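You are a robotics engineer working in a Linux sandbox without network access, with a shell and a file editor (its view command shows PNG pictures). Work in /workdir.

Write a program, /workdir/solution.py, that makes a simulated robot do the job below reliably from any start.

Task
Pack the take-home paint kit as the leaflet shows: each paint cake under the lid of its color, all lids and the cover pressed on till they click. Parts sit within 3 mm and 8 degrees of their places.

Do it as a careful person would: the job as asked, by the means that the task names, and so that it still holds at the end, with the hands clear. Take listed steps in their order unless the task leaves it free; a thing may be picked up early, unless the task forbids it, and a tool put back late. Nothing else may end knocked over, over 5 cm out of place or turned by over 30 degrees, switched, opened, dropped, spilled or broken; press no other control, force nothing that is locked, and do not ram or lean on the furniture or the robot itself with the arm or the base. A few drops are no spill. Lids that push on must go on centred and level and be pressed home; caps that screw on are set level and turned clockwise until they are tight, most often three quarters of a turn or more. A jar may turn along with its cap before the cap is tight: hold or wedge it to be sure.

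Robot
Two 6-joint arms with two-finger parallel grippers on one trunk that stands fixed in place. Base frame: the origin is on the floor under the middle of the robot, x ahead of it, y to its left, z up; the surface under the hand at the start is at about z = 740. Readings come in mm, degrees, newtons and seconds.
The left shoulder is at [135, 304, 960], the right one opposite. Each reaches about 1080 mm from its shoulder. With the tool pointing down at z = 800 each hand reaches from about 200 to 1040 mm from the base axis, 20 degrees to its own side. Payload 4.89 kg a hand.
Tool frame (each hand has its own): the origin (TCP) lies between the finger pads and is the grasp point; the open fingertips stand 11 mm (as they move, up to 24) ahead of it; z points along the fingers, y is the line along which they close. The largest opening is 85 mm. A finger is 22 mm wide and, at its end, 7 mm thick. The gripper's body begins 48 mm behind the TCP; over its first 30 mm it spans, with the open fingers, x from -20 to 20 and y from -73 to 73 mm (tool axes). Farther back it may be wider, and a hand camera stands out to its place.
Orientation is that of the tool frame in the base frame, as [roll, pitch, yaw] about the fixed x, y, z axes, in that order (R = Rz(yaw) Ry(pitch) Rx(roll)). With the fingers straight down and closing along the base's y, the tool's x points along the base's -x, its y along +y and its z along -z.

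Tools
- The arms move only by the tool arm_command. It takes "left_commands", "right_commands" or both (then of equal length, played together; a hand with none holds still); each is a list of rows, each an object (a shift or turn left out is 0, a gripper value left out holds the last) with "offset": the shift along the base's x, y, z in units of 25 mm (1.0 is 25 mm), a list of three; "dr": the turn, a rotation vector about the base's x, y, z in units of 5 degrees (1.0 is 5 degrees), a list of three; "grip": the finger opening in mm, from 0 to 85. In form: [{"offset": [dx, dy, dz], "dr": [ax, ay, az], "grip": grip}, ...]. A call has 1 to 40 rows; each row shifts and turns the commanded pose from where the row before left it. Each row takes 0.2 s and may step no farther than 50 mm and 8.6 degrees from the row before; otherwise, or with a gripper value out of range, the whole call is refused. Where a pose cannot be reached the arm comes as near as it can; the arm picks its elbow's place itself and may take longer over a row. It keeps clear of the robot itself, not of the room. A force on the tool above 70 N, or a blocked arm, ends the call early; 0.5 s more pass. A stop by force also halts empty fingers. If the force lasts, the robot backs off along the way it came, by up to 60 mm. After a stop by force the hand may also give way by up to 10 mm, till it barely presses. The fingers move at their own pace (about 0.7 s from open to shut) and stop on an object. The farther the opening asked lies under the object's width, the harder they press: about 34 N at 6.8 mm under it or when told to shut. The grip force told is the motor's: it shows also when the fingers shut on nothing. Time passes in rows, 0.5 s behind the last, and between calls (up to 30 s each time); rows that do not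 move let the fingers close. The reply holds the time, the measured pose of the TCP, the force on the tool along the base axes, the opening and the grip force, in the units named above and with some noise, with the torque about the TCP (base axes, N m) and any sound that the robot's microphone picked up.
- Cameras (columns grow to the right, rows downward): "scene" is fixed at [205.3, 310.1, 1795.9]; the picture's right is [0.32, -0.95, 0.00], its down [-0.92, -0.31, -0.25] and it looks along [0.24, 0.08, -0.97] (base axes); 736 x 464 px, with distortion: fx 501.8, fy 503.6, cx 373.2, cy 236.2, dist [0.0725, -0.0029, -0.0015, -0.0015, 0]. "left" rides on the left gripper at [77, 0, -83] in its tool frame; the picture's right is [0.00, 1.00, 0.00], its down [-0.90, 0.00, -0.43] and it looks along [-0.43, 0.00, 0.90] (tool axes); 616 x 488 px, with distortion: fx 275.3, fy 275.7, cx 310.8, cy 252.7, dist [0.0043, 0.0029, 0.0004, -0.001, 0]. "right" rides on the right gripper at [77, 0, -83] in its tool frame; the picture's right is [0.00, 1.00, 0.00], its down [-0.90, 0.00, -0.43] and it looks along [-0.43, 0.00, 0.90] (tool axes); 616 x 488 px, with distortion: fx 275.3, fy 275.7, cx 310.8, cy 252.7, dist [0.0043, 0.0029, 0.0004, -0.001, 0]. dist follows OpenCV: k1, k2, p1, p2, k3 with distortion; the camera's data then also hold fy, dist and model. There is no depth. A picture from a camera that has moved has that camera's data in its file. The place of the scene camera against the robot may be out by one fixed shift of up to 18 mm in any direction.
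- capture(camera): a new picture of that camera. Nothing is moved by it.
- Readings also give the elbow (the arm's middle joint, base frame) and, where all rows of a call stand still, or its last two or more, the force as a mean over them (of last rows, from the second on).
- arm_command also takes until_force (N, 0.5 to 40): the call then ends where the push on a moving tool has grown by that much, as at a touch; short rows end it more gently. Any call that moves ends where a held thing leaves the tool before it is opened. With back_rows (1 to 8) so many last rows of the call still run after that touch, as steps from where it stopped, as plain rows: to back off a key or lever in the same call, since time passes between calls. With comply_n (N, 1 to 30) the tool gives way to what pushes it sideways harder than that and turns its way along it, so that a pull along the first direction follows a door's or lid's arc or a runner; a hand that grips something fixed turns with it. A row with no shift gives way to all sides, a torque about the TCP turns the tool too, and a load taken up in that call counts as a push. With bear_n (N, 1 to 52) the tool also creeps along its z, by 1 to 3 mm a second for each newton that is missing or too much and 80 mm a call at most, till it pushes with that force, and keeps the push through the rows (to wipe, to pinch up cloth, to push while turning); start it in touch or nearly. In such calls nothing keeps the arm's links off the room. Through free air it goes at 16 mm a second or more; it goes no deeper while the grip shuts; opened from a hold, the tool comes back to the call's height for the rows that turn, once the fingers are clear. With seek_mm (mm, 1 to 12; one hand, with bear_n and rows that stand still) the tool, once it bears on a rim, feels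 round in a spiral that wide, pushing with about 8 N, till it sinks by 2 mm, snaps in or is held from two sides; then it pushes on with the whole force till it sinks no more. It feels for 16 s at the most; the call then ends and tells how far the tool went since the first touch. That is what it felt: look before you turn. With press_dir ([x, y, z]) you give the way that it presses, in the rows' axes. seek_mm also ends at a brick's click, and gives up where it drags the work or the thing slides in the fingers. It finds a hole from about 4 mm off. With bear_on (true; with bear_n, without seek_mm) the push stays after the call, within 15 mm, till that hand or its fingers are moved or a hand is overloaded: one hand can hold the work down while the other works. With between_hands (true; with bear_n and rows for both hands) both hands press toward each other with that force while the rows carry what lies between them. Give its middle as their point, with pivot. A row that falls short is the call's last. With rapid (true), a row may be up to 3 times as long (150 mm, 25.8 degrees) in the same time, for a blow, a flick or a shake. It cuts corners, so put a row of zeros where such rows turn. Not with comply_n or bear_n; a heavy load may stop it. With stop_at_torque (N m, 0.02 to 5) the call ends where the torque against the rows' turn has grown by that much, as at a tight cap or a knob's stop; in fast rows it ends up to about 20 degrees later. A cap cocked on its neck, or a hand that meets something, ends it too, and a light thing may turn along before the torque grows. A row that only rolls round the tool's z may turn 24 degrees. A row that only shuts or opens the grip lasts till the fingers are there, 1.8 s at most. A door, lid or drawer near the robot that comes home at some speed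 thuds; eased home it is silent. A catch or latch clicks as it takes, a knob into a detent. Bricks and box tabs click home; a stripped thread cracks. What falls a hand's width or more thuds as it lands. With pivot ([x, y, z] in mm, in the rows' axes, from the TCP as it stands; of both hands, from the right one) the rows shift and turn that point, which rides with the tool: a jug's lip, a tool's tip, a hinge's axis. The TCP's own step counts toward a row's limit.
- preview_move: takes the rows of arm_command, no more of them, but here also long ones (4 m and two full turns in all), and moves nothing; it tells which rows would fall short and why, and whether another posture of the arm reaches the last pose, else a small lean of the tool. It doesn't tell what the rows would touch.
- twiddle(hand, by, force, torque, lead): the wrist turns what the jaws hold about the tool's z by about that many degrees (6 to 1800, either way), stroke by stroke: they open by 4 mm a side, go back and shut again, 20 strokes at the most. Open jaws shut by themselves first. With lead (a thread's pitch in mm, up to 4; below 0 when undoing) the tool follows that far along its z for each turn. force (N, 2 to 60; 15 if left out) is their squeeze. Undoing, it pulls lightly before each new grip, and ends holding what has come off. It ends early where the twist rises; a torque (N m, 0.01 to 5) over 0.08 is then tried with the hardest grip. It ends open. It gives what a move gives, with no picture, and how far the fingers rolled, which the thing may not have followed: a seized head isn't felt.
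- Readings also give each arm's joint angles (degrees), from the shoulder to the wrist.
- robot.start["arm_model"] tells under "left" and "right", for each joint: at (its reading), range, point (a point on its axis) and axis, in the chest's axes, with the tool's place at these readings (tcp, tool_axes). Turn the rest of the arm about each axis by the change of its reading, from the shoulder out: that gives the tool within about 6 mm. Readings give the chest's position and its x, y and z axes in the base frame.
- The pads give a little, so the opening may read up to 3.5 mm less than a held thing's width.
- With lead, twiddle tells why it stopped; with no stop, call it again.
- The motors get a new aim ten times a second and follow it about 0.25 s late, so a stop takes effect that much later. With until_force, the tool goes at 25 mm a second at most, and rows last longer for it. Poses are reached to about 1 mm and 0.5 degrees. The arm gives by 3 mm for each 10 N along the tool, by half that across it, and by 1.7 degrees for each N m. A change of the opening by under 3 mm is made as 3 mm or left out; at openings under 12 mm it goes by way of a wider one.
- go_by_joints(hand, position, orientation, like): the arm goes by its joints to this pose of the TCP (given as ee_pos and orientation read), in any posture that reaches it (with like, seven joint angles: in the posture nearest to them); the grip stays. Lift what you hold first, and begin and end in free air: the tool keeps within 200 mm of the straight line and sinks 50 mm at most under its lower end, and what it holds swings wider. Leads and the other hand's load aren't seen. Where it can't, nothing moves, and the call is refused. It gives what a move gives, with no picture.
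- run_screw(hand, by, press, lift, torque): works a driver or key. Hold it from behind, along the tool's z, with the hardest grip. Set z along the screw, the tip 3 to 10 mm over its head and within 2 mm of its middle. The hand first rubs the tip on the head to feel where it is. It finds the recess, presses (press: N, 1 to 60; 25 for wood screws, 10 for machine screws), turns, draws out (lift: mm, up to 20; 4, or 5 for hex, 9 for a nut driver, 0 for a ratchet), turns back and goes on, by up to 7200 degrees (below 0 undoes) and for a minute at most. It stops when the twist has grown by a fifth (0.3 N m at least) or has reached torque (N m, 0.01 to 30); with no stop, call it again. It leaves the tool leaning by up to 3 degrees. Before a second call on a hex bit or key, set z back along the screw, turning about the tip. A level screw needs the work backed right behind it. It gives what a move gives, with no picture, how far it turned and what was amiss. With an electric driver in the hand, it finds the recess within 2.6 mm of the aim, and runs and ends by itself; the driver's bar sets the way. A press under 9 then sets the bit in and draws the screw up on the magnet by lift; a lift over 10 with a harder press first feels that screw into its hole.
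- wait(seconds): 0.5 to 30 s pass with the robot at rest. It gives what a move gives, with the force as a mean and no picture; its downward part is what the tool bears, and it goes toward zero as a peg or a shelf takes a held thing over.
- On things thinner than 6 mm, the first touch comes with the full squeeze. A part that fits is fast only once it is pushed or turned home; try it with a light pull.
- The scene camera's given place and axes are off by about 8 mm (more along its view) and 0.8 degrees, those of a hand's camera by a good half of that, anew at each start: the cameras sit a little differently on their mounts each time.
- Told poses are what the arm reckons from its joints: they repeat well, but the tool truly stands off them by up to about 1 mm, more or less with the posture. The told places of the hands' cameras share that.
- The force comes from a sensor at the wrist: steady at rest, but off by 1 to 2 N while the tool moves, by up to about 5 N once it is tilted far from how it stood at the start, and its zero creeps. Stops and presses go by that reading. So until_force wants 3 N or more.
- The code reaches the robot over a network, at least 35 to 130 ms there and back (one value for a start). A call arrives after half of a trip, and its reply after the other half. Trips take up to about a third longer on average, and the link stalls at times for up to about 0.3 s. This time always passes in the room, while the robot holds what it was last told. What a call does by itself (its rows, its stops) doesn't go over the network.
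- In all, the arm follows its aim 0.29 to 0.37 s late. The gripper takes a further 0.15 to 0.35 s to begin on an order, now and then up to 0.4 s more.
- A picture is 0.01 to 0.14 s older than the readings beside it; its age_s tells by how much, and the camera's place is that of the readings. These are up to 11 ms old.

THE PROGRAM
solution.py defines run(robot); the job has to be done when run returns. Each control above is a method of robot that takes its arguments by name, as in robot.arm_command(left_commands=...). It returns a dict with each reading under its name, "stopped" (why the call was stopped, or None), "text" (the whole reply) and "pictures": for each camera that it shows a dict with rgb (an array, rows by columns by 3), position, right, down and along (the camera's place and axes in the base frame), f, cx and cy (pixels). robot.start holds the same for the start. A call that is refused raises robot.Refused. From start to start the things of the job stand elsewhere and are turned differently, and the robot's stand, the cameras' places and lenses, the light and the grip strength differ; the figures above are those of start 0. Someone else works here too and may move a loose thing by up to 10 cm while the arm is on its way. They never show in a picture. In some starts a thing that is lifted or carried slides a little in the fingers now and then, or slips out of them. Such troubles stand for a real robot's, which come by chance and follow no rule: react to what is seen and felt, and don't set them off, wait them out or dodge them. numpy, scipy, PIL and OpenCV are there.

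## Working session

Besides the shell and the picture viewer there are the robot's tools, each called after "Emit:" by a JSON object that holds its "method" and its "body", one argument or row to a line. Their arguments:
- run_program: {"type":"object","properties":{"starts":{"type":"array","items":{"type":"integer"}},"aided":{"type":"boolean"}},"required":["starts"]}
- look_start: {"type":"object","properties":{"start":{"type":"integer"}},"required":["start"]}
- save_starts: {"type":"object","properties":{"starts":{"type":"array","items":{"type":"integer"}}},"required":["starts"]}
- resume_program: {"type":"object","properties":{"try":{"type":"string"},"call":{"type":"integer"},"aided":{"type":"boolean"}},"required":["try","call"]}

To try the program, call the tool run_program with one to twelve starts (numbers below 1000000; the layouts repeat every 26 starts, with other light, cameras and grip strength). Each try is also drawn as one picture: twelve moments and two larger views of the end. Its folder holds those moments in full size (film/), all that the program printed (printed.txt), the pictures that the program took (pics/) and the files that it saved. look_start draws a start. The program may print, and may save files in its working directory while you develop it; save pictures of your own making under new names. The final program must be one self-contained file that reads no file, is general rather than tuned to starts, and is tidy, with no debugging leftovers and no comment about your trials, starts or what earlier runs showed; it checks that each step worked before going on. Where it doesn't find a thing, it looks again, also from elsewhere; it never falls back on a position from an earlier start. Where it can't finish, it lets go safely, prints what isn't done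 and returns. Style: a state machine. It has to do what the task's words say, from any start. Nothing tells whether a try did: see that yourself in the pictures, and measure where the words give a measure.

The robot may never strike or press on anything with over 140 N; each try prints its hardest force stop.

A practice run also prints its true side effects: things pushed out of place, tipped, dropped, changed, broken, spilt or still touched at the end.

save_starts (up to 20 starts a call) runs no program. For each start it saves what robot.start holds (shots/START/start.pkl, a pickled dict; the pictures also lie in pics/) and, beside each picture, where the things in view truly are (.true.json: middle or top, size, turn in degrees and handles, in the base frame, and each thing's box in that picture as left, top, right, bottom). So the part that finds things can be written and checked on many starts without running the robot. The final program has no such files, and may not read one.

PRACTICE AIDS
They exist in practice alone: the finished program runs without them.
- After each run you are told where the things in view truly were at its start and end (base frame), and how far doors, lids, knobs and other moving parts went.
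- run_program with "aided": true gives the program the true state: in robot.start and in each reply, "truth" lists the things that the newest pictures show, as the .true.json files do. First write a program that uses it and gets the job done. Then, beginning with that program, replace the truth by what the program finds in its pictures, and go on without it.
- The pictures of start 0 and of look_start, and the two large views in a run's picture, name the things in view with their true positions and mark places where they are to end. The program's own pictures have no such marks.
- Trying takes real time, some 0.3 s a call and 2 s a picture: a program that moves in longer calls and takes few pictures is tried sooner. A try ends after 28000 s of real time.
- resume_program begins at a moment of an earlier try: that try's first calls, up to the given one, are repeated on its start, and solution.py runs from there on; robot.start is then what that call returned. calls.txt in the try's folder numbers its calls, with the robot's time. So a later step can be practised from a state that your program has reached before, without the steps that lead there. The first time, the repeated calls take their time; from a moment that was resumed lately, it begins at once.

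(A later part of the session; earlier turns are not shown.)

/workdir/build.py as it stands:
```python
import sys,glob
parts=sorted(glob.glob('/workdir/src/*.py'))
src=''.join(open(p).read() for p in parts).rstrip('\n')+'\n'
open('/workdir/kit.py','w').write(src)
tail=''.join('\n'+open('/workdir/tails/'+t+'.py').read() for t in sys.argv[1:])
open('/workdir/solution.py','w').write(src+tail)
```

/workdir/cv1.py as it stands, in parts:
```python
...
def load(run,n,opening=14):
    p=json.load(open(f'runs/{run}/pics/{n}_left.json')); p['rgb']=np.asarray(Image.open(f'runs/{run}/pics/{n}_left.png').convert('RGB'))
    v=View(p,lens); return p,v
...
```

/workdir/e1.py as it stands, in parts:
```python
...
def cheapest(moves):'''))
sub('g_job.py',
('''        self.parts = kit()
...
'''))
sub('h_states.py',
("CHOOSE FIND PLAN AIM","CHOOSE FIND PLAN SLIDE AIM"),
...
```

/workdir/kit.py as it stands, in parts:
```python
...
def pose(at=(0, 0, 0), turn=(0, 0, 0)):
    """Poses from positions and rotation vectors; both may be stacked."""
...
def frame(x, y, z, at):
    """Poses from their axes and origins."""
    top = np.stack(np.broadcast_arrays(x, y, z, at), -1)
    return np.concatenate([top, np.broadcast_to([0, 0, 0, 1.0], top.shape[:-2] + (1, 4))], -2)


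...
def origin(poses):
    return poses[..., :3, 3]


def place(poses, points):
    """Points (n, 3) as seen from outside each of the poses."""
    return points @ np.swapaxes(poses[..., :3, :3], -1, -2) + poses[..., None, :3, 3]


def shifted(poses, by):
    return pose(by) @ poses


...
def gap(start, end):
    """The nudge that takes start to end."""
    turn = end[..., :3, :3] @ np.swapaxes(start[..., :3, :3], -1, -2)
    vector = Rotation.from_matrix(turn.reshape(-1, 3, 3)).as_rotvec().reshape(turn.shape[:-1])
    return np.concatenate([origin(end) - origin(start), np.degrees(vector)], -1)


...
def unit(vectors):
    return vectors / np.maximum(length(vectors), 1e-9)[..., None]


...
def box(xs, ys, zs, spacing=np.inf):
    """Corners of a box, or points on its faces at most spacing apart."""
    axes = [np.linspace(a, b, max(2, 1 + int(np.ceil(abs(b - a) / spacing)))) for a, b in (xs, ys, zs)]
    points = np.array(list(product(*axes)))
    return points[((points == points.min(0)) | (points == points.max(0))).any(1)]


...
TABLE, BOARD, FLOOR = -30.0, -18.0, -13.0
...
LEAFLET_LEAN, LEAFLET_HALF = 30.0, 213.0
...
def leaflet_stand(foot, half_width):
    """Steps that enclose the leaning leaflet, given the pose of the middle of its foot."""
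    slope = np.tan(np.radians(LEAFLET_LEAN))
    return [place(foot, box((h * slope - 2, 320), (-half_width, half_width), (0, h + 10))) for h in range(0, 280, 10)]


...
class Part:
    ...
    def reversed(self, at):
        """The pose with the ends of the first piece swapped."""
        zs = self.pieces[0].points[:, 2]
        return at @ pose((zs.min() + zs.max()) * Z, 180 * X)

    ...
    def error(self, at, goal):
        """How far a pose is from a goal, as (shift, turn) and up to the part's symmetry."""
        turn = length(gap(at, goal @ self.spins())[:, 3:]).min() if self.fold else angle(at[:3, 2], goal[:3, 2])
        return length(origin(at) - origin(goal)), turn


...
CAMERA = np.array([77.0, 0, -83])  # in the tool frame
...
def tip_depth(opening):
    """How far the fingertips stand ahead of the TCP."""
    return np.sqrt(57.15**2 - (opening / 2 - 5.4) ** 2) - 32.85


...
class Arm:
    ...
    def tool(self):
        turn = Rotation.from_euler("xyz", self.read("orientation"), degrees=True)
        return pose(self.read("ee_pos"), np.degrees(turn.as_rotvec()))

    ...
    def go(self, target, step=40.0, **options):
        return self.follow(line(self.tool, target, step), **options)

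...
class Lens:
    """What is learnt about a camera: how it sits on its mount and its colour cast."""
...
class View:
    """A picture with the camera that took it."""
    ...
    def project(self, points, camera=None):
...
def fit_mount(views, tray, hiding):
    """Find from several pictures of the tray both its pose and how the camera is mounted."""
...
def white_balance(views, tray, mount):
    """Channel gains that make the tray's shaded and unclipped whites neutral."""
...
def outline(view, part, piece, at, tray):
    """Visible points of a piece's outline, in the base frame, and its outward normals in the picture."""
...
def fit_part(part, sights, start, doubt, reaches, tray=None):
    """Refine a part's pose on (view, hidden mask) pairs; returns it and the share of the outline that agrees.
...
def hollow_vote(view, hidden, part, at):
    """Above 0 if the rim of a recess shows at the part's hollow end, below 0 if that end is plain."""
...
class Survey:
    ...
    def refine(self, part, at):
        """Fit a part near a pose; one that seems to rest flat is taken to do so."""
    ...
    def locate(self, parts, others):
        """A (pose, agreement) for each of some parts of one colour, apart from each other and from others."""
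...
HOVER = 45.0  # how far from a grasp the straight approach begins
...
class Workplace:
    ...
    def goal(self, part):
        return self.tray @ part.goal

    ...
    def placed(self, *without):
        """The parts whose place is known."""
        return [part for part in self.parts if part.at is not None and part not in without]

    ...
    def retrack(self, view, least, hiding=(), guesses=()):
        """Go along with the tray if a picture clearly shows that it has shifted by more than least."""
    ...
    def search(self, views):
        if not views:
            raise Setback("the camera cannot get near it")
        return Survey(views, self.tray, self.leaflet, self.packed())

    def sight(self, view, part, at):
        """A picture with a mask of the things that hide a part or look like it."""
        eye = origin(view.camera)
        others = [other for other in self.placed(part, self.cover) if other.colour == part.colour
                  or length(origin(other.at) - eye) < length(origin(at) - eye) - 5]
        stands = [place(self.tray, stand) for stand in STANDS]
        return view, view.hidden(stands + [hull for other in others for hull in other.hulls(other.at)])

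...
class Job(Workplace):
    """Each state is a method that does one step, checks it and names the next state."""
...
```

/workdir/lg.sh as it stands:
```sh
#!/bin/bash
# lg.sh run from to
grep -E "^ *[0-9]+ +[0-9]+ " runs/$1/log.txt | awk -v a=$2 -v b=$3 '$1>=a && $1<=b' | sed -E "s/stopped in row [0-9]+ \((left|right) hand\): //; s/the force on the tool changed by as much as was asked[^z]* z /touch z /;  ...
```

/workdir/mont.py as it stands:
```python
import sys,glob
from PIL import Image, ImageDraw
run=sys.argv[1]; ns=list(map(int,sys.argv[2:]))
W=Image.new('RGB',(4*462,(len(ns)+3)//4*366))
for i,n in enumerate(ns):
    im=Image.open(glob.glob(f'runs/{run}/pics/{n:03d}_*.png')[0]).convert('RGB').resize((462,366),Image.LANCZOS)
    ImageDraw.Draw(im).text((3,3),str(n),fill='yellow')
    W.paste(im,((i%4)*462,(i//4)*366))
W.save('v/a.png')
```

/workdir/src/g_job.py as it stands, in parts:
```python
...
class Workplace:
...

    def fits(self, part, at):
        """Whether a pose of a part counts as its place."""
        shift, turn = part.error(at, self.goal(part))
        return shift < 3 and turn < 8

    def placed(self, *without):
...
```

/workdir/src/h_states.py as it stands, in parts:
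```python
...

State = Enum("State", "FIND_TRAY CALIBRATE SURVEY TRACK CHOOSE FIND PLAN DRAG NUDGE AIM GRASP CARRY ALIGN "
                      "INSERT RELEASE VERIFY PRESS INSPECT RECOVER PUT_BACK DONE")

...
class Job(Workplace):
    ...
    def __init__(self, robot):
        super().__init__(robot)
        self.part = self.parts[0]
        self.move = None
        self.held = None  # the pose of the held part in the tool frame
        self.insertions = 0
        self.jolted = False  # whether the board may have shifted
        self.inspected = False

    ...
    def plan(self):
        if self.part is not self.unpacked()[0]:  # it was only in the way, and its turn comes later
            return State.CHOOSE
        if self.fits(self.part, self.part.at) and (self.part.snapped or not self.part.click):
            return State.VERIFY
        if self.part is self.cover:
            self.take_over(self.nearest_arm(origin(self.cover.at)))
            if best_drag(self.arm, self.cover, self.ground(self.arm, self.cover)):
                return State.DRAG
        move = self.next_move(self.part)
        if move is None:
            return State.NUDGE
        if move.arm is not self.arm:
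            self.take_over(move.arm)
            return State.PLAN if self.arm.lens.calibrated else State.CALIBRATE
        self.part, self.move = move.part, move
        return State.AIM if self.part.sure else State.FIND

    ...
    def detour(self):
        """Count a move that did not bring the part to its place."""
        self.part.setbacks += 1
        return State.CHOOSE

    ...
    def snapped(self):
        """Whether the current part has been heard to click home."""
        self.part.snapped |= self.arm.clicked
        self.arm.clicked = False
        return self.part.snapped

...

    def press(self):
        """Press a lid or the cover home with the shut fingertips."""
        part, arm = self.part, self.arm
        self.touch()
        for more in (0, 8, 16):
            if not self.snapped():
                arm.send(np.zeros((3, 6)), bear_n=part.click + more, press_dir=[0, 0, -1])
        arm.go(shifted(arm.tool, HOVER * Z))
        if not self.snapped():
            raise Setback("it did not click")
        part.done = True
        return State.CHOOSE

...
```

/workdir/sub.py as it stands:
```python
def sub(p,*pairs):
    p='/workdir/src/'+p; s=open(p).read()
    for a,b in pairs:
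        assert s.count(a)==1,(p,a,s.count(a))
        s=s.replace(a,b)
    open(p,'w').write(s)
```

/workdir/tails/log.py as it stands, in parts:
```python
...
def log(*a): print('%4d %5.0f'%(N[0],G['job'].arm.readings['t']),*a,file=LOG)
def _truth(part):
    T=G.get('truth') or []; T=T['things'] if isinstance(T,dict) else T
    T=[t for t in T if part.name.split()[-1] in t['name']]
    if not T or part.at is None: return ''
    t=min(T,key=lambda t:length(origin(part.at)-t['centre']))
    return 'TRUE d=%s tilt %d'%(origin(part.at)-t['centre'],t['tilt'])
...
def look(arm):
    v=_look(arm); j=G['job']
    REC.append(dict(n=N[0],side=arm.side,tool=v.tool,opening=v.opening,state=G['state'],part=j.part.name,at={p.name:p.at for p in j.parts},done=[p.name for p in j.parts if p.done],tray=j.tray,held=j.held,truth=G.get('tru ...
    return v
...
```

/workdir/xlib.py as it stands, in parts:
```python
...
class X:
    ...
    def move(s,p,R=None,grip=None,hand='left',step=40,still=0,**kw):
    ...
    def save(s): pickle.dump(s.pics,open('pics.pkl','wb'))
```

View /workdir/v/a.png

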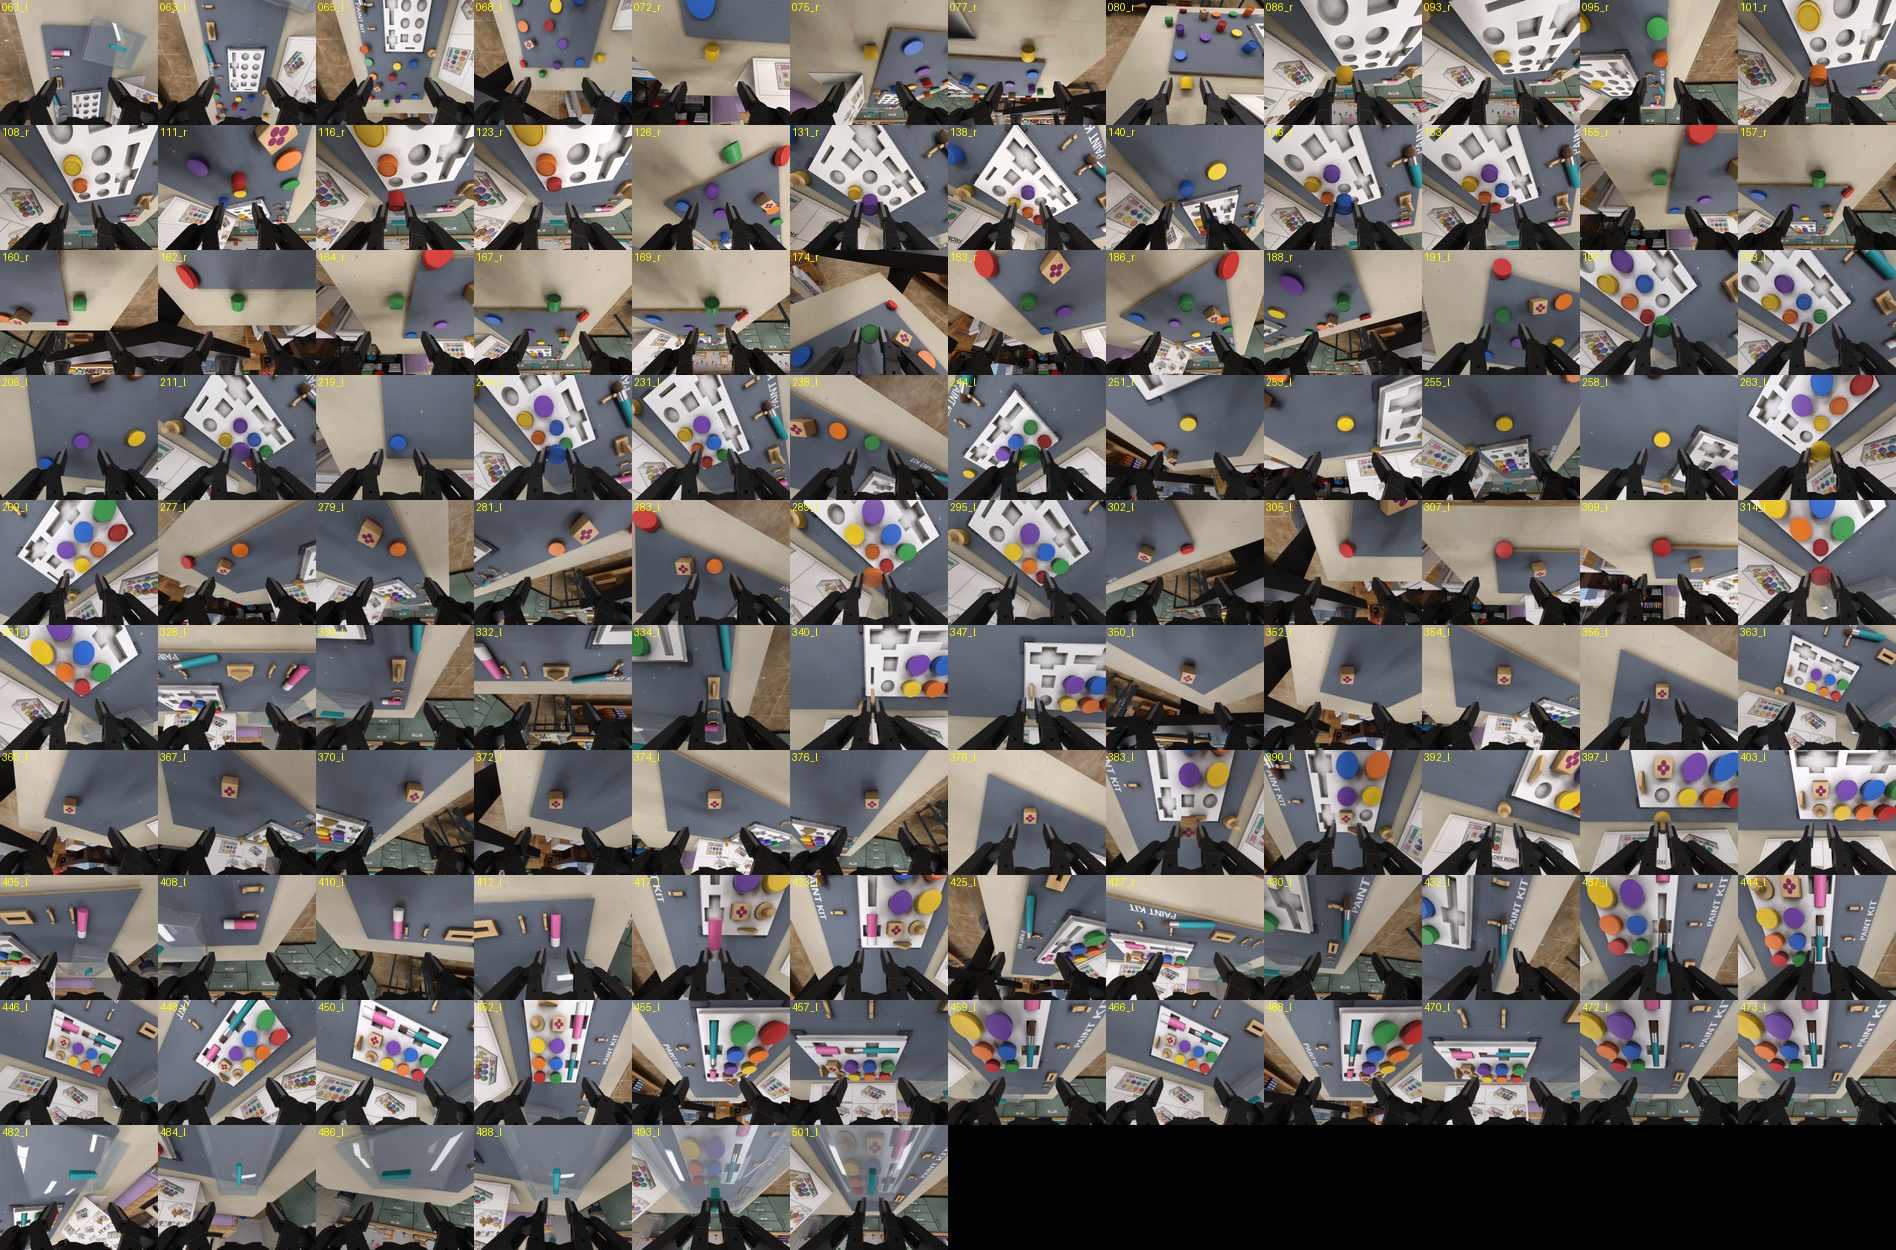

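```bash
cd /workdir && cat > pv.py <<'E'
# views from the pictures of a plain run
import sys,glob,json
from kit import *
from PIL import Image
np.set_printoptions(suppress=True,precision=1,linewidth=180)
NOM=frame(Y,unit(np.array([-.903,0,-.43])),unit(np.array([-.43,0,.903])),CAMERA)
def pic(run,n):
    f=glob.glob('runs/%s/pics/%03d_*.json'%(run,n))[-1]; d=json.load(open(f)); d['rgb']=np.array(Image.open(f[:-4]+'png').convert('RGB')); return d
def vw(run,n,lens,opening=85.):
    d=pic(run,n); cam=frame(*(np.array(d[k],float) for k in("right","down","along","position")))
    return View(d,lens,cam@np.linalg.inv(NOM),opening)
def nums(run,side): return [int(f.split('/')[-1][:3]) for f in sorted(glob.glob('runs/%s/pics/*_%s.png'%(run,side)))]
class Bot: start={}
def setup(run,tray,side='left'):
    N=nums(run,side); V=[vw(run,n,Lens()) for n in N[2:10]]
    t,m=fit_mount(V,tray,[]); lens=Lens(m,white_balance(V,t,m),True)
    j=Job(Bot()); j.tray=t; j.leaflet=leaflet_stand(t@pose((185,0,TABLE)),LEAFLET_HALF); return j,lens
E
cat > q1.py <<'E'
from pv import *
run='036_start520025'
j,lens=setup(run,pose((813,100,770),-45*Z)); print(origin(j.tray),lens.mount)
for p in j.parts[:-1]: p.at=j.goal(p); p.done=True
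t=j.tray; j.retrack(vw(run,446,lens),1.5); print('retrack',gap(t,j.tray))
V=[vw(run,n,lens) for n in (448,450,452)]
for p in j.parts[6:-1]:
    sights=[j.sight(v,p,p.at) for v in V]
    doubts = (0.7, 0.7, 0.6, 1.5, 1.5, 1.5), (4, 4, 4, 1.5, 1.5, 1.5), (4, 4, 4, 12, 12, 12)
    F=[fit_part(p,sights,p.at,d,(14,9,5,3,2,2)[k:],j.tray) for d,k in zip(doubts,(2,0,0))]
    print(p.name,['%.2f %.1f %.0f'%(f[1],*p.error(f[0],p.at)) for f in F],[round(sum(hollow_vote(*s,p,w) for s in sights),2) for w in (p.at,p.reversed(p.at))] if p.hollow else '')
p=j.parts[8]; p.done=False
for ns in ((455,457,459),(468,470,472)):
    V=[vw(run,n,lens) for n in ns]
    if ns[0]>460: t=j.tray; j.retrack(vw(run,466,lens),1.5); print('retrack',gap(t,j.tray))
    s=j.search(V)
    for at,a in (s.refine(p,p.at),*s.locate([p],j.placed(p))): print(p.name,'%.2f'%a,gap(j.goal(p),at)[:3],p.error(at,j.goal(p)),[round(sum(hollow_vote(*x,p,w) for x in s.sights),2) for w in (at,p.reversed(at))])
E
python q1.py; python mont.py 036_start520025 450 455 457 459 466 473
```

```text
[813.6 100.5 768.8] [-4.8  1.1  0.9 -0.2 -0.1 -0.4]
retrack [ 2.  -0.3  0.  -0.  -0.   0.2]
purple lid ['0.86 1.0 0', '0.86 1.0 0', '0.87 1.0 3'] [0, 0]
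blue lid ['0.82 1.0 0', '0.86 1.8 0', '0.85 1.8 2'] [0, 0]
green lid ['0.75 1.0 1', '0.76 1.1 1', '0.79 1.4 4'] [0, 0]
yellow lid ['0.74 0.5 1', '0.77 0.3 0', '0.79 0.8 6'] [0, 0]
orange lid ['0.75 0.4 0', '0.76 0.8 0', '0.78 1.1 3'] [0, 0]
red lid ['0.74 0.1 0', '0.75 0.3 0', '0.75 0.2 2'] [0, 0]
house ['0.64 0.4 0', '0.64 1.2 0', '0.68 1.2 2'] 
stamp ['0.78 0.9 1', '0.78 1.0 1', '0.77 1.0 2'] 
dauber ['0.62 0.8 1', '0.64 1.0 1', '0.66 1.3 6'] 
stick ['0.51 1.1 1', '0.52 1.2 1', '0.51 1.4 3'] 
brush ['0.60 2.1 2', '0.71 5.3 3', '0.72 5.4 3'] 
green lid 0.69 [-0.3  0.8  0.8] (np.float64(1.2025028765986046), np.float64(3.118703028174322)) [0, 0]
green lid 0.22 [ 30.6  23.1 -20.7] (np.float64(43.56659579755867), np.float64(12.927259009993367)) [0, np.float64(-1.0)]
retrack [-6.2  5.4  0.  -0.   0.  -0. ]
green lid 0.71 [0.2 0.6 0.8] (np.float64(1.004190424711375), np.float64(2.116290259865229)) [0, np.float64(-0.22)]
green lid 0.24 [ 31.4  13.9 -17.1] (np.float64(38.37781116558512), np.float64(10.573684123602787)) [0, np.float64(-0.63)]
```

View /workdir/v/a.png

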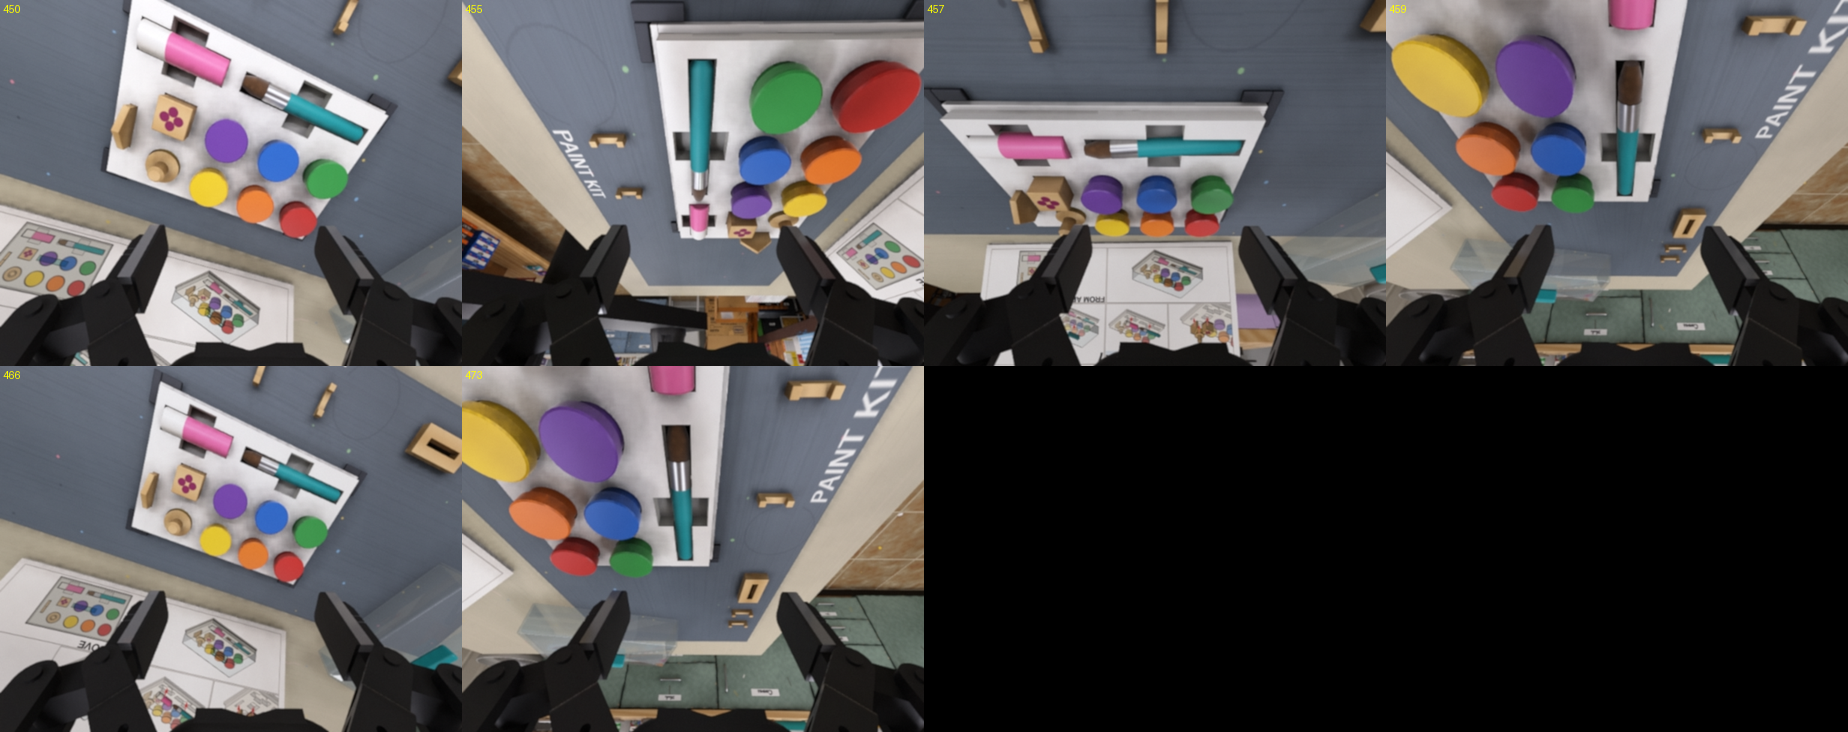

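```bash
cd /workdir && cat > q2.py <<'E'
from pv import *
run='036_start520025'
j,lens=setup(run,pose((813,100,770),-45*Z))
for p in j.parts[:-1]: p.at=j.goal(p); p.done=True
j.retrack(vw(run,446,lens),1.5)
p=j.parts[-2]; p.done=False
G=lambda at: gap(p.goal,np.linalg.inv(j.tray)@at)
doubts = (0.7, 0.7, 0.6, 1.5, 1.5, 1.5), (4, 4, 4, 1.5, 1.5, 1.5), (4, 4, 4, 12, 12, 12)
ims=[]
for ns in ((444,),(448,450,452),(455,457,459),(468,470,472),(473,)):
    V=[vw(run,n,lens,24. if n==444 else 85.) for n in ns]
    if ns[0]==468: j.retrack(vw(run,466,lens),1.5)
    sights=[j.sight(v,p,p.at) for v in V]
    F=[fit_part(p,sights,p.at,d,(14,9,5,3,2,2)[k:],j.tray) for d,k in zip(doubts,(2,0,0))]
    print(ns)
    for f in F: print('   %.2f'%f[1],G(f[0]))
    if len(ns)>1:
        s=j.search(V)
        for at,a in (s.refine(p,p.at),*s.locate([p],j.placed(p))): print('   find %.2f'%a,G(at))
    if ns[0] in(448,455):
      for v in V:
        c=v.project(origin(p.at)[None])[0]; M=np.array([[4,0,320-4*c[0]],[0,4,320-4*c[1]]]); im=cv2.warpAffine(v.rgb,M,(640,640),flags=cv2.INTER_CUBIC)
        for at,col in((p.at,(255,0,0)),(F[1][0],(255,255,0))):
            for pc in p.pieces:
                if pc.colour:
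                    for q in v.project(outline(v,p,pc,at,j.tray)[0]): cv2.circle(im,tuple((M@np.r_[q,1]).round().astype(int)),1,col,-1)
        ims.append(im)
Image.fromarray(np.vstack([np.hstack(ims[:3]),np.hstack(ims[3:])])).save('v/a.png')
E
python q2.py
```

```text
(444,)
   0.59 [-0.8  0.4  0.4  0.7  0.2 -0.2]
   0.70 [-0.7 -0.2  6.1 -2.2  0.1 -0.3]
   0.71 [-0.7 -0.7  6.7 -4.   0.4 -0.4]
(448, 450, 452)
   0.60 [-0.7  0.1  2.  -1.5  0.3 -0.3]
   0.71 [-0.4 -0.3  5.3 -2.6  0.1 -0.2]
   0.72 [-0.3 -0.3  5.4 -3.  -4.1 -0.1]
   find 0.72 [-0.3 -0.3  5.4 -3.  22.  -0.8]
   find 0.72 [  -0.2   -0.3    5.8   -2.3 -102.7    2.6]
(455, 457, 459)
   0.59 [-0.5 -0.2  4.3 -3.7  0.4 -0.2]
   0.60 [-0.6 -0.1  4.9 -3.3 -0.1 -0.2]
   0.59 [-0.6 -0.1  4.8 -3.4  7.9 -0.4]
   find 0.62 [-0.6 -0.   5.  -3.6 26.3 -1. ]
   find 0.60 [ -0.6  -0.2   4.9  -3.1 -75.3   2.1]
(468, 470, 472)
   0.55 [ 0.   0.3 -0.1  0.1  0.1 -0.6]
   0.56 [-0.1  0.6  0.5  1.4  0.2 -0.5]
   0.56 [-0.   0.7  0.5  1.5 -1.2 -0.5]
   find 0.55 [-0.1  0.5  0.4  1.2 13.5 -0.4]
   find 0.56 [  -0.1    0.6    0.6    0.1 -142.3   -2.2]
(473,)
   0.57 [ 0.1  0.5  0.5  0.8  0.  -0.5]
   0.62 [-0.  -1.6  3.8 -0.3  0.1 -0.4]
   0.64 [-0.  -1.8  4.  -0.4 -1.4 -0.4]
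```

View /workdir/v/a.png

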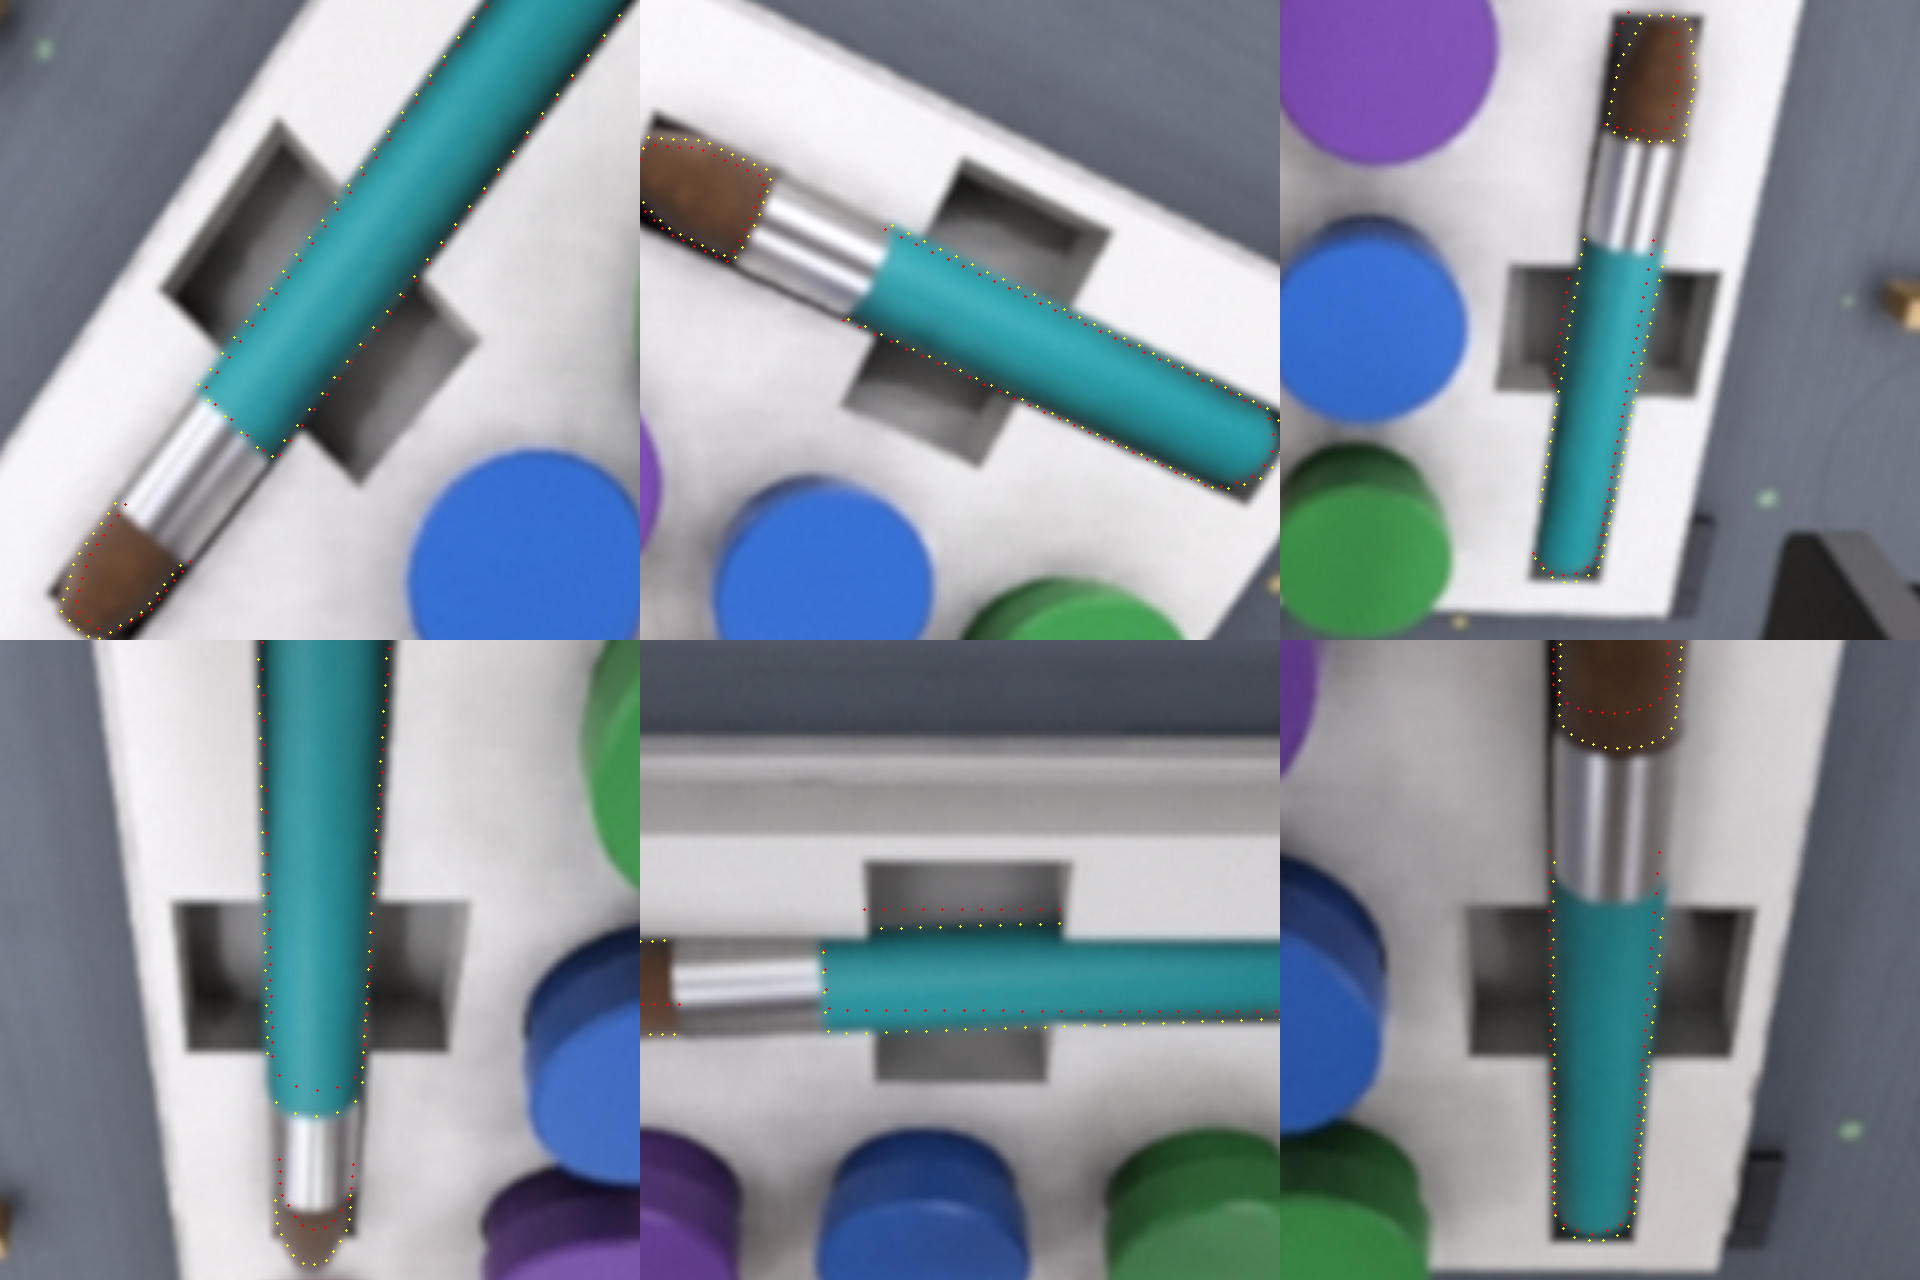

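```bash
cd /workdir && cat mkres.py; cat tails/fool.py; sed -n 60,97p tails/log.py | cut -c1-220; grep -h -A12 "inspect .* -> CHOOSE" runs/*/log.txt | grep -E "find [a-z ]+ -> PLAN" | sed -E 's/.*find ([a-z ]+) ->.*/\1/' | sort | uniq -c
```

```text
# mkres.py RUN N [STATE]: solution.py that restores the job as it was at call N of RUN
import sys,os,base64,pickle
os.system('python build.py log')
from rv import *
run,n=sys.argv[1],int(sys.argv[2]); state=(sys.argv[3:]+['CHOOSE'])[0]
R=[r for r in recs(run) if r['n']<=n]; r=R[-1]
lens={x['side']:([a.tolist() for a in x['lens']],x['tray'].tolist()) for x in R if x['lens'][0].any()}
D=dict(lens=lens,side=r['side'],tray=r['tray'].tolist(),foot=foot(r).tolist(),at={k:None if v is None else v.tolist() for k,v in r['at'].items()},done=r['done'],part=r['part'])
s=open('solution.py').read()
s=s.replace("steps = State.FIND_TRAY,","steps = restore(self),")
s+='''
D=%r
def restore(j):
    for a in j.arms:
        if a.side in D['lens']:
            (m,g),t=D['lens'][a.side]; a.lens=Lens(np.array(m),np.array(g),True); a.tray=np.array(t)
        a.grip=round(a.opening,1) if a.opening<85 else 85.
    j.arm=j.arms[D['side']=='right']; j.tray=np.array(D['tray'])
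    j.home=min(j.arms,key=lambda arm: length(origin(j.tray)-arm.base))
    j.leaflet=leaflet_stand(np.array(D['foot']),LEAFLET_HALF)
    for p in j.parts:
        p.at=None if D['at'][p.name] is None else np.array(D['at'][p.name]); p.done=p.name in D['done']
        if p.name==D['part']: j.part=p
    j.inspected=len(D['done'])>=17 and %r
    N[0]=%d; j.jolted=True
    if os.environ.get('X') or %r: _c=Job.choose; Job.choose=lambda j: State.DONE if [p for p in j.parts if p.name==D['part']][0].done else _c(j)
    return State.%s
'''%(D,D['part']=='cover',n,'only' in sys.argv,state)
open('solution.py','w').write(s); print(r['n'],r['state'],r['part'],len(r['done']))
# practice only: wrong beliefs about the tray and the held part, to try the retries
_grasp=Job.grasp
def grasp(j):
    r=_grasp(j)
    if j.part.name in FOOL and j.move.final and j.part.name not in G.setdefault('fooled',set()):
        G['fooled'].add(j.part.name); rng=np.random.default_rng(int(j.arm.readings['t']*10))
        if j.part is j.cover: j.held=j.arm.tool@j.held; j.held=np.linalg.inv(j.arm.tool)@shifted(j.held,8*Z)
        d=rng.uniform(6,15)*compass(rng.uniform(0,360)); new=shifted(j.tray,d); log('FOOL',j.part.name,d)
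        for a in j.arms: a.tray=None if a.tray is None else shifted(a.tray,d)
        j.adopt(new); j.move.target=shifted(j.move.target,d)
    return r
Job.grasp=grasp
FOOL=('red cake','blue lid','stamp','stick','brush','cover')
        m=j.move; x=''
        if name=='plan' and r is State.AIM:
            a,b=m.source@m.grasp,m.target@m.grasp
            x='%s%s %.1f w%d tilt %d/%d inc %d open %d/%d el %d/%d'%(m.arm.side[0],'' if m.final else ' SIDE'+' ROUGH'*(m.width not in [h.width for h in j.part.holds])+' up %s'%m.target[2,:3],m.cost,m.width,angle(a[:3,2]
            if not m.final: G['notes'].append('%d side %s'%(N[0],j.part.name))
        if name=='grasp': x='opening %.1f'%j.arm.opening
        if name=='insert':
            x='rest %s'%gap(m.target@np.linalg.inv(j.held),j.arm.tool)
            if r is State.CARRY: G['notes'].append('%d stuck %s'%(N[0],j.part.name))
        if name in('aim','verify') or (name=='find' and time.time()-t>1): x='at %s tilt %d '%(origin(j.part.at),angle(j.part.at[:3,2],Z))+_truth(j.part) if j.part.at is not None else ''
        if name=='track': x='%s %.1f'%(origin(j.tray),heading(j.tray[:3,0]))
        if name=='calibrate': x='%s %s %.1f %s'%(j.arm.side,origin(j.tray),heading(j.tray[:3,0]),j.arm.lens.mount)
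        if x or name in('drag','nudge','recover','survey','inspect','put_back','press'): log(name,j.part.name,'->',r.name,x)
        return r
    setattr(Job,name,g)
for _s in State:
    if _s is not State.DONE: _wrap(_s.name.lower())
def run(robot):
    t0=time.time(); G['notes']=[]
    class R:
        def __getattr__(s,k):
            f=getattr(robot,k)
            if k in('start','Refused'): return f
            def g(**kw):
                r=f(**kw); N[0]+=1
                if 'seek_mm' in kw: G['notes'].append('seek '+G['job'].part.name); open('seek.txt','a').write('%d %s\n'%(N[0],r['text']))
                if r.get('truth'): G['truth']=r['truth']
                side=G['job'].arm.side
                if k=='arm_command' and (r['stopped'] or r.get('heard') or 'bear_n' in kw):
                    log('       ',{a:b for a,b in kw.items() if 'commands' not in a and a!='press_dir'},str(r['stopped'])[:130],r.get('heard',''),'z',r[side+'_ee_pos'][2],'F',r[side+'_wrist_force'],r['text'][:0])
                return r
            return g
    job=G['job']=Job(R())
    try: job.run()
    except Exception: traceback.print_exc(file=LOG); raise
    finally:
        pickle.dump(REC,open('views.pkl','wb'))
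        print('t',round(job.arm.readings['t']),'real',round(time.time()-t0),'; '.join(G['notes'])[:900])
     12 brush
     42 cover
```

```bash
cd /workdir && for r in 035_start127 035_start147 035_start160 034_start107 034_start115; do echo $r; grep -E "(verify (dauber|stick|brush)|plan (stick|brush)|align (stick|brush))" runs/$r/log.txt | cut -c1-120; done
```

```text
035_start127
 425   758 verify dauber -> CHOOSE at [767.4  58.6 775.5] tilt 0 TRUE d=[-1.6 -0.4 -0.5] tilt 0
 431   769 plan stick -> AIM l 7.4 w21 tilt 7/7 inc 0 open 17/9 el 29/83
 453   808 plan stick -> AIM l 6.7 w21 tilt 7/7 inc 0 open 17/9 el 40/83
 466   836 verify stick -> CHOOSE at [694.3 121.9 766.3] tilt 90 TRUE d=[ 0.3 -0.1 -0.7] tilt 36
 472   846 plan brush -> AIM l 8.9 w15 tilt 0/0 inc 0 open 17/4 el 106/77
 485   872 verify brush -> CHOOSE at [772.4 202.2 765.2] tilt 89 TRUE d=[-0.6  2.2  1.2] tilt 0
035_start147
 386   711 verify dauber -> CHOOSE at [838.8 -13.9 776.7] tilt 0 TRUE d=[0.8 0.1 0.7] tilt 0
 393   726 plan stick -> AIM l 7.2 w21 tilt 15/14 inc 0 open 17/9 el 37/69
 415   772 plan stick -> AIM l 6.1 w21 tilt 0/0 inc 0 open 17/9 el 75/64
 432   800 verify stick -> CHOOSE at [764.9  50.5 767.9] tilt 89 TRUE d=[-0.1 -0.5  0.9] tilt 72
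 438   809 plan brush -> AIM l 8.5 w15 tilt 0/0 inc 0 open 17/4 el 76/53
 473   876 plan brush -> AIM l SIDE up [1. 0. 0.] 20.2 w15 tilt 0/0 inc 0 open 9/9 el 70/88
 491   912 plan brush -> AIM l 11.0 w15 tilt 7/7 inc 0 open 17/4 el 92/58
 504   933 verify brush -> CHOOSE at [842.2 130.3 766. ] tilt 89 TRUE d=[0.2 1.3 2. ] tilt 90
035_start160
 543  1067 verify dauber -> CHOOSE at [891.4  26.2 775.1] tilt 0 TRUE d=[-0.6  0.2 -0.9] tilt 0
 550  1089 plan stick -> AIM l 5.2 w21 tilt 0/0 inc 0 open 17/9 el 94/53
 563  1110 verify stick -> CHOOSE at [794.5  19.  768. ] tilt 89 TRUE d=[0.5 0.  1. ] tilt 0
 569  1119 plan brush -> AIM l 8.7 w15 tilt 0/0 inc 0 open 17/4 el 48/66
 585  1152 plan brush -> AIM l SIDE up [ 1. -0. -0.] 19.0 w15 tilt 0/0 inc 0 open 9/9 el 55/47
 603  1180 plan brush -> AIM l 9.0 w15 tilt 0/0 inc 0 open 17/4 el 53/66
 616  1204 verify brush -> CHOOSE at [793.3 131.  766.9] tilt 89 TRUE d=[-0.7 -0.   2.9] tilt 0
034_start107
 312   564 verify dauber -> CHOOSE at [839.  -11.5 775.9] tilt 0 TRUE d=[-0.   0.5 -0.1] tilt 0
 318   575 plan stick -> AIM l 5.2 w21 tilt 0/0 inc 0 open 17/9 el 59/65
 331   596 verify stick -> CHOOSE at [765.5  52.1 767. ] tilt 90 TRUE d=[ 0.5  1.1 -0. ] tilt 0
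 337   608 plan brush -> AIM l 8.7 w15 tilt 0/0 inc 0 open 17/4 el 85/54
 350   634 verify brush -> CHOOSE at [843.6 130.8 763.9] tilt 89 TRUE d=[-0.4  1.8 -0.1] tilt 0
034_start115
 307   568 verify dauber -> CHOOSE at [768.1 -11.  776.7] tilt 0 TRUE d=[0.1 2.  0.7] tilt 0
 313   579 plan stick -> AIM l 6.0 w21 tilt 7/7 inc 0 open 17/9 el 47/81
 326   601 verify stick -> CHOOSE at [694.4  50.9 767.3] tilt 90 TRUE d=[-0.6 -0.1  0.3] tilt 0
 332   614 plan brush -> AIM l 8.5 w15 tilt 0/0 inc 0 open 17/4 el 90/72
 345   633 verify brush -> CHOOSE at [772.7 130.  764.3] tilt 90 TRUE d=[0.7 2.  0.3] tilt 0
```

```bash
cd /workdir && cat > ed.py <<'E'
from sub import sub
sub('g_job.py',
('''    def fits(self, part, at):
        """Whether a pose of a part counts as its place."""
        shift, turn = part.error(at, self.goal(part))
        return shift < 3 and turn < 8
''','''    def fits(self, part, at, slack=1):
        """Whether a pose of a part counts as its place, with slack times the tolerance."""
        shift, turn = part.error(at, self.goal(part))
        return shift < 3 * slack and turn < 8 * slack
'''))
sub('h_states.py',
('PLAN DRAG NUDGE AIM GRASP CARRY ALIGN "\n                      "INSERT RELEASE VERIFY PRESS INSPECT','PLAN DRAG NUDGE AIM GRASP CARRY ALIGN "\n                      "INSERT RELEASE VERIFY SETTLE PRESS INSPECT'),
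('''            return State.VERIFY
        if self.part is self.cover:
''','''            return State.VERIFY
        if self.part.drop and self.fits(self.part, self.part.at, 4) and len(self.part.nudges) < 3:
            return State.SETTLE
        if self.part is self.cover:
'''),
('''        part = self.part
        if not self.snapped() and not self.in_place(part, [self.arm.look()]):
''','''        """Check that a part sits in its place; one that fell the last bit has to be seen from the side."""
        part = self.part
        if not self.snapped() and (part.drop or not self.in_place(part, [self.arm.look()])):
'''),
('''    def press(self):
''','''    def settle(self):
        """Stroke a lying part that has caught on the end of its slot toward its low end."""
        part, arm, goal = self.part, self.arm, self.goal(self.part)
        way = -np.copysign(1, part.at[2, 2]) * goal[:3, 2]
        stroke = 2.5 + max(0, way @ origin(goal - part.at))
        part.nudges.append(origin(part.at))
        self.touch()
        arm.go(shifted(arm.tool, stroke * way), 0.5, bear_n=6, press_dir=[0, 0, -1])
        arm.go(shifted(arm.tool, HOVER * Z), 15)
        part.at, part.sure, self.jolted = goal, False, True
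        return self.detour()

    def press(self):
'''))
E
python ed.py && cat > tails/catch.py <<'E'
# practice only: puts the stick and the brush in off centre, to try the settling
_insert=Job.insert
def insert(j):
    p=j.part
    if p.drop and j.move.final and p.name not in G.setdefault('caught',set()):
        G['caught'].add(p.name); rng=np.random.default_rng(int(j.arm.readings['t']*10)); d=rng.choice([-1,1])*rng.uniform(1.5,3.5)
        seat=shifted(j.move.target,d*j.move.target[:3,2])@np.linalg.inv(j.held); arm=j.arm
        arm.go(shifted(seat,(arm.tool[2,3]-seat[2,3])*Z)); arm.go(shifted(seat,12*Z),5); arm.go(seat,2,until_force=3.5)
        log('CATCH',p.name,'%.1f'%d,'height %.1f'%(arm.tool[2,3]-seat[2,3])); G['notes'].append('catch %s %.1f'%(p.name,d))
        return State.RELEASE
    return _insert(j)
Job.insert=insert
_ip=Job.in_place
def in_place(j,part,views):
    r=_ip(j,part,views)
    if part.drop: log('   in_place',part.name,r,_truth(part), 'truez', [t['centre'][2] for t in (G['truth']['things'] if isinstance(G['truth'],dict) else G['truth']) if part.name in t['name']])
    return r
Job.in_place=in_place
_touch=Job.touch
def touch(j,*a):
    _touch(j,*a); log('   touch',j.part.name,'tips %.1f'%(place(j.arm.tool,box((-11,11),(-7,7),(tip_depth(0),)*2))[:,2].min()-j.tray[2,3]))
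Job.touch=touch
E
sed -i "s/name in('drag','nudge',/name in('drag','nudge','settle',/" tails/log.py
sed -i "s/os.system('python build.py log')/os.system('python build.py log '+os.environ.get('TAIL',''))/" mkres.py
TAIL=catch python mkres.py 035_start127 427 CHOOSE; grep -n "" runs/035_start127/calls.txt | sed -n 424,430p; ./lg.sh 035_start127 420 434
```

```text
427 find stick 15
424:424 757.9 s arm_command
425:425 758.0 s capture
426:426 762.5 s arm_command
427:427 762.5 s capture
428:428 765.5 s arm_command
429:429 765.6 s capture
430:430 769.0 s arm_command
 421 751 {uf: 5} touch z 813.6 F [-1.1, 0.9, 0.4] 
 422 752 {'bear_n': 10, 'seek_mm': 3} it sank and bears again, or is held from two sides z 801.2 F [-0.8, 0.6, 1.1] 
 422 755 insert dauber -> RELEASE rest [0.1 0.4 -0.1 -0. -0.6 -0.1]
 425 758 fit dauber 0.63* 0.70 0.70 [-0.6 0. 0.1 0.3 -0.8 0.1]
 425 758 verify dauber -> CHOOSE at [767.4 58.6 775.5] tilt 0 TRUE d=[-1.6 -0.4 -0.5] tilt 0
 431 769 locate stick 0.78 [955.5 193.7 761.4] tilt 89
 431 769 find stick -> PLAN at [955.5 193.7 761.4] tilt 89 TRUE d=[-0.5 -0.3 -0.6] tilt 0
 431 769 plan stick -> AIM l 7.4 w21 tilt 7/7 inc 0 open 17/9 el 29/83
 433 772 aim 0.72 [-0.2 -0.2 0. 0. -0. -0.]
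 433 772 aim stick -> GRASP at [955.4 193.5 761.4] tilt 89 TRUE d=[-0.6 -0.5 -0.6] tilt 0
```

Emit:
{"method": "resume_program", "body": {
  "try": "035_start127",
  "call": 427,
  "aided": true
}}

```text
start 127: the program ran to its end; ended at 992 s after 124 calls; force stops 0; side effects: none; picture: runs/037_start127/film.png
truly, at the start (base frame, mm): paint cake middle [528.0, -41.0, 766.0], turned -32.0 degrees; paint cake middle [764.0, 312.0, 766.0], turned -68.0 degrees; paint cake middle [521.0, 118.0, 766.0], turned 42.0 degrees; paint cake middle [384.0, -122.0, 756.0], turned 135.0 degrees; paint cake middle [490.0, -2.0, 766.0], turned 176.0 degrees; paint cake middle [564.0, 163.0, 766.0], turned 71.0 degrees; paint dauber middle [454.0, -161.0, 764.0], turned -140.0 degrees; flower stamp middle [677.0, 11.0, 768.0], turned 38.0 degrees; wooden house middle [810.0, 357.0, 772.0], turned -135.0 degrees; kit brush middle [623.0, 206.0, 759.0], turned -44.0 degrees; paste stick middle [956.0, 194.0, 762.0], turned 34.0 degrees; paint lid middle [534.0, -138.0, 757.0], turned 68.0 degrees; paint lid middle [361.0, -26.0, 753.0], turned -81.0 degrees; paint lid middle [602.0, 67.0, 757.0], turned -19.0 degrees; paint lid middle [441.0, -48.0, 757.0], turned 147.0 degrees; paint lid middle [574.0, -83.0, 757.0], turned -69.0 degrees
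truly, at the end (base frame, mm): paint cake middle [873.0, 162.0, 771.0], turned 1.0 degrees; paint cake middle [838.0, 128.0, 771.0], turned -67.0 degrees; paint cake middle [804.0, 92.0, 771.0], turned 104.0 degrees; paint cake middle [803.0, 162.0, 771.0], turned -150.0 degrees; paint cake middle [768.0, 128.0, 771.0], turned 62.0 degrees; paint dauber middle [769.0, 58.0, 776.0], turned -2.0 degrees; flower stamp middle [732.0, 93.0, 773.0], turned 45.0 degrees; wooden house middle [724.0, 50.0, 777.0], turned 135.0 degrees; kit brush middle [773.0, 200.0, 765.0], turned -135.0 degrees; paste stick middle [695.0, 121.0, 768.0], turned -135.0 degrees; paint lid middle [873.0, 162.0, 783.0], turned 112.0 degrees; paint lid middle [838.0, 128.0, 783.0], turned -137.0 degrees; paint lid middle [804.0, 92.0, 783.0], turned -91.0 degrees; paint lid middle [837.0, 198.0, 783.0], turned -74.0 degrees; paint lid middle [803.0, 162.0, 783.0], turned -23.0 degrees; paint lid middle [768.0, 128.0, 783.0], turned 10.0 degrees
The paint kit is packed.
t 992 real 247 catch stick -2.7; catch brush 3.3; 477 verify brush: it does not sit right
```

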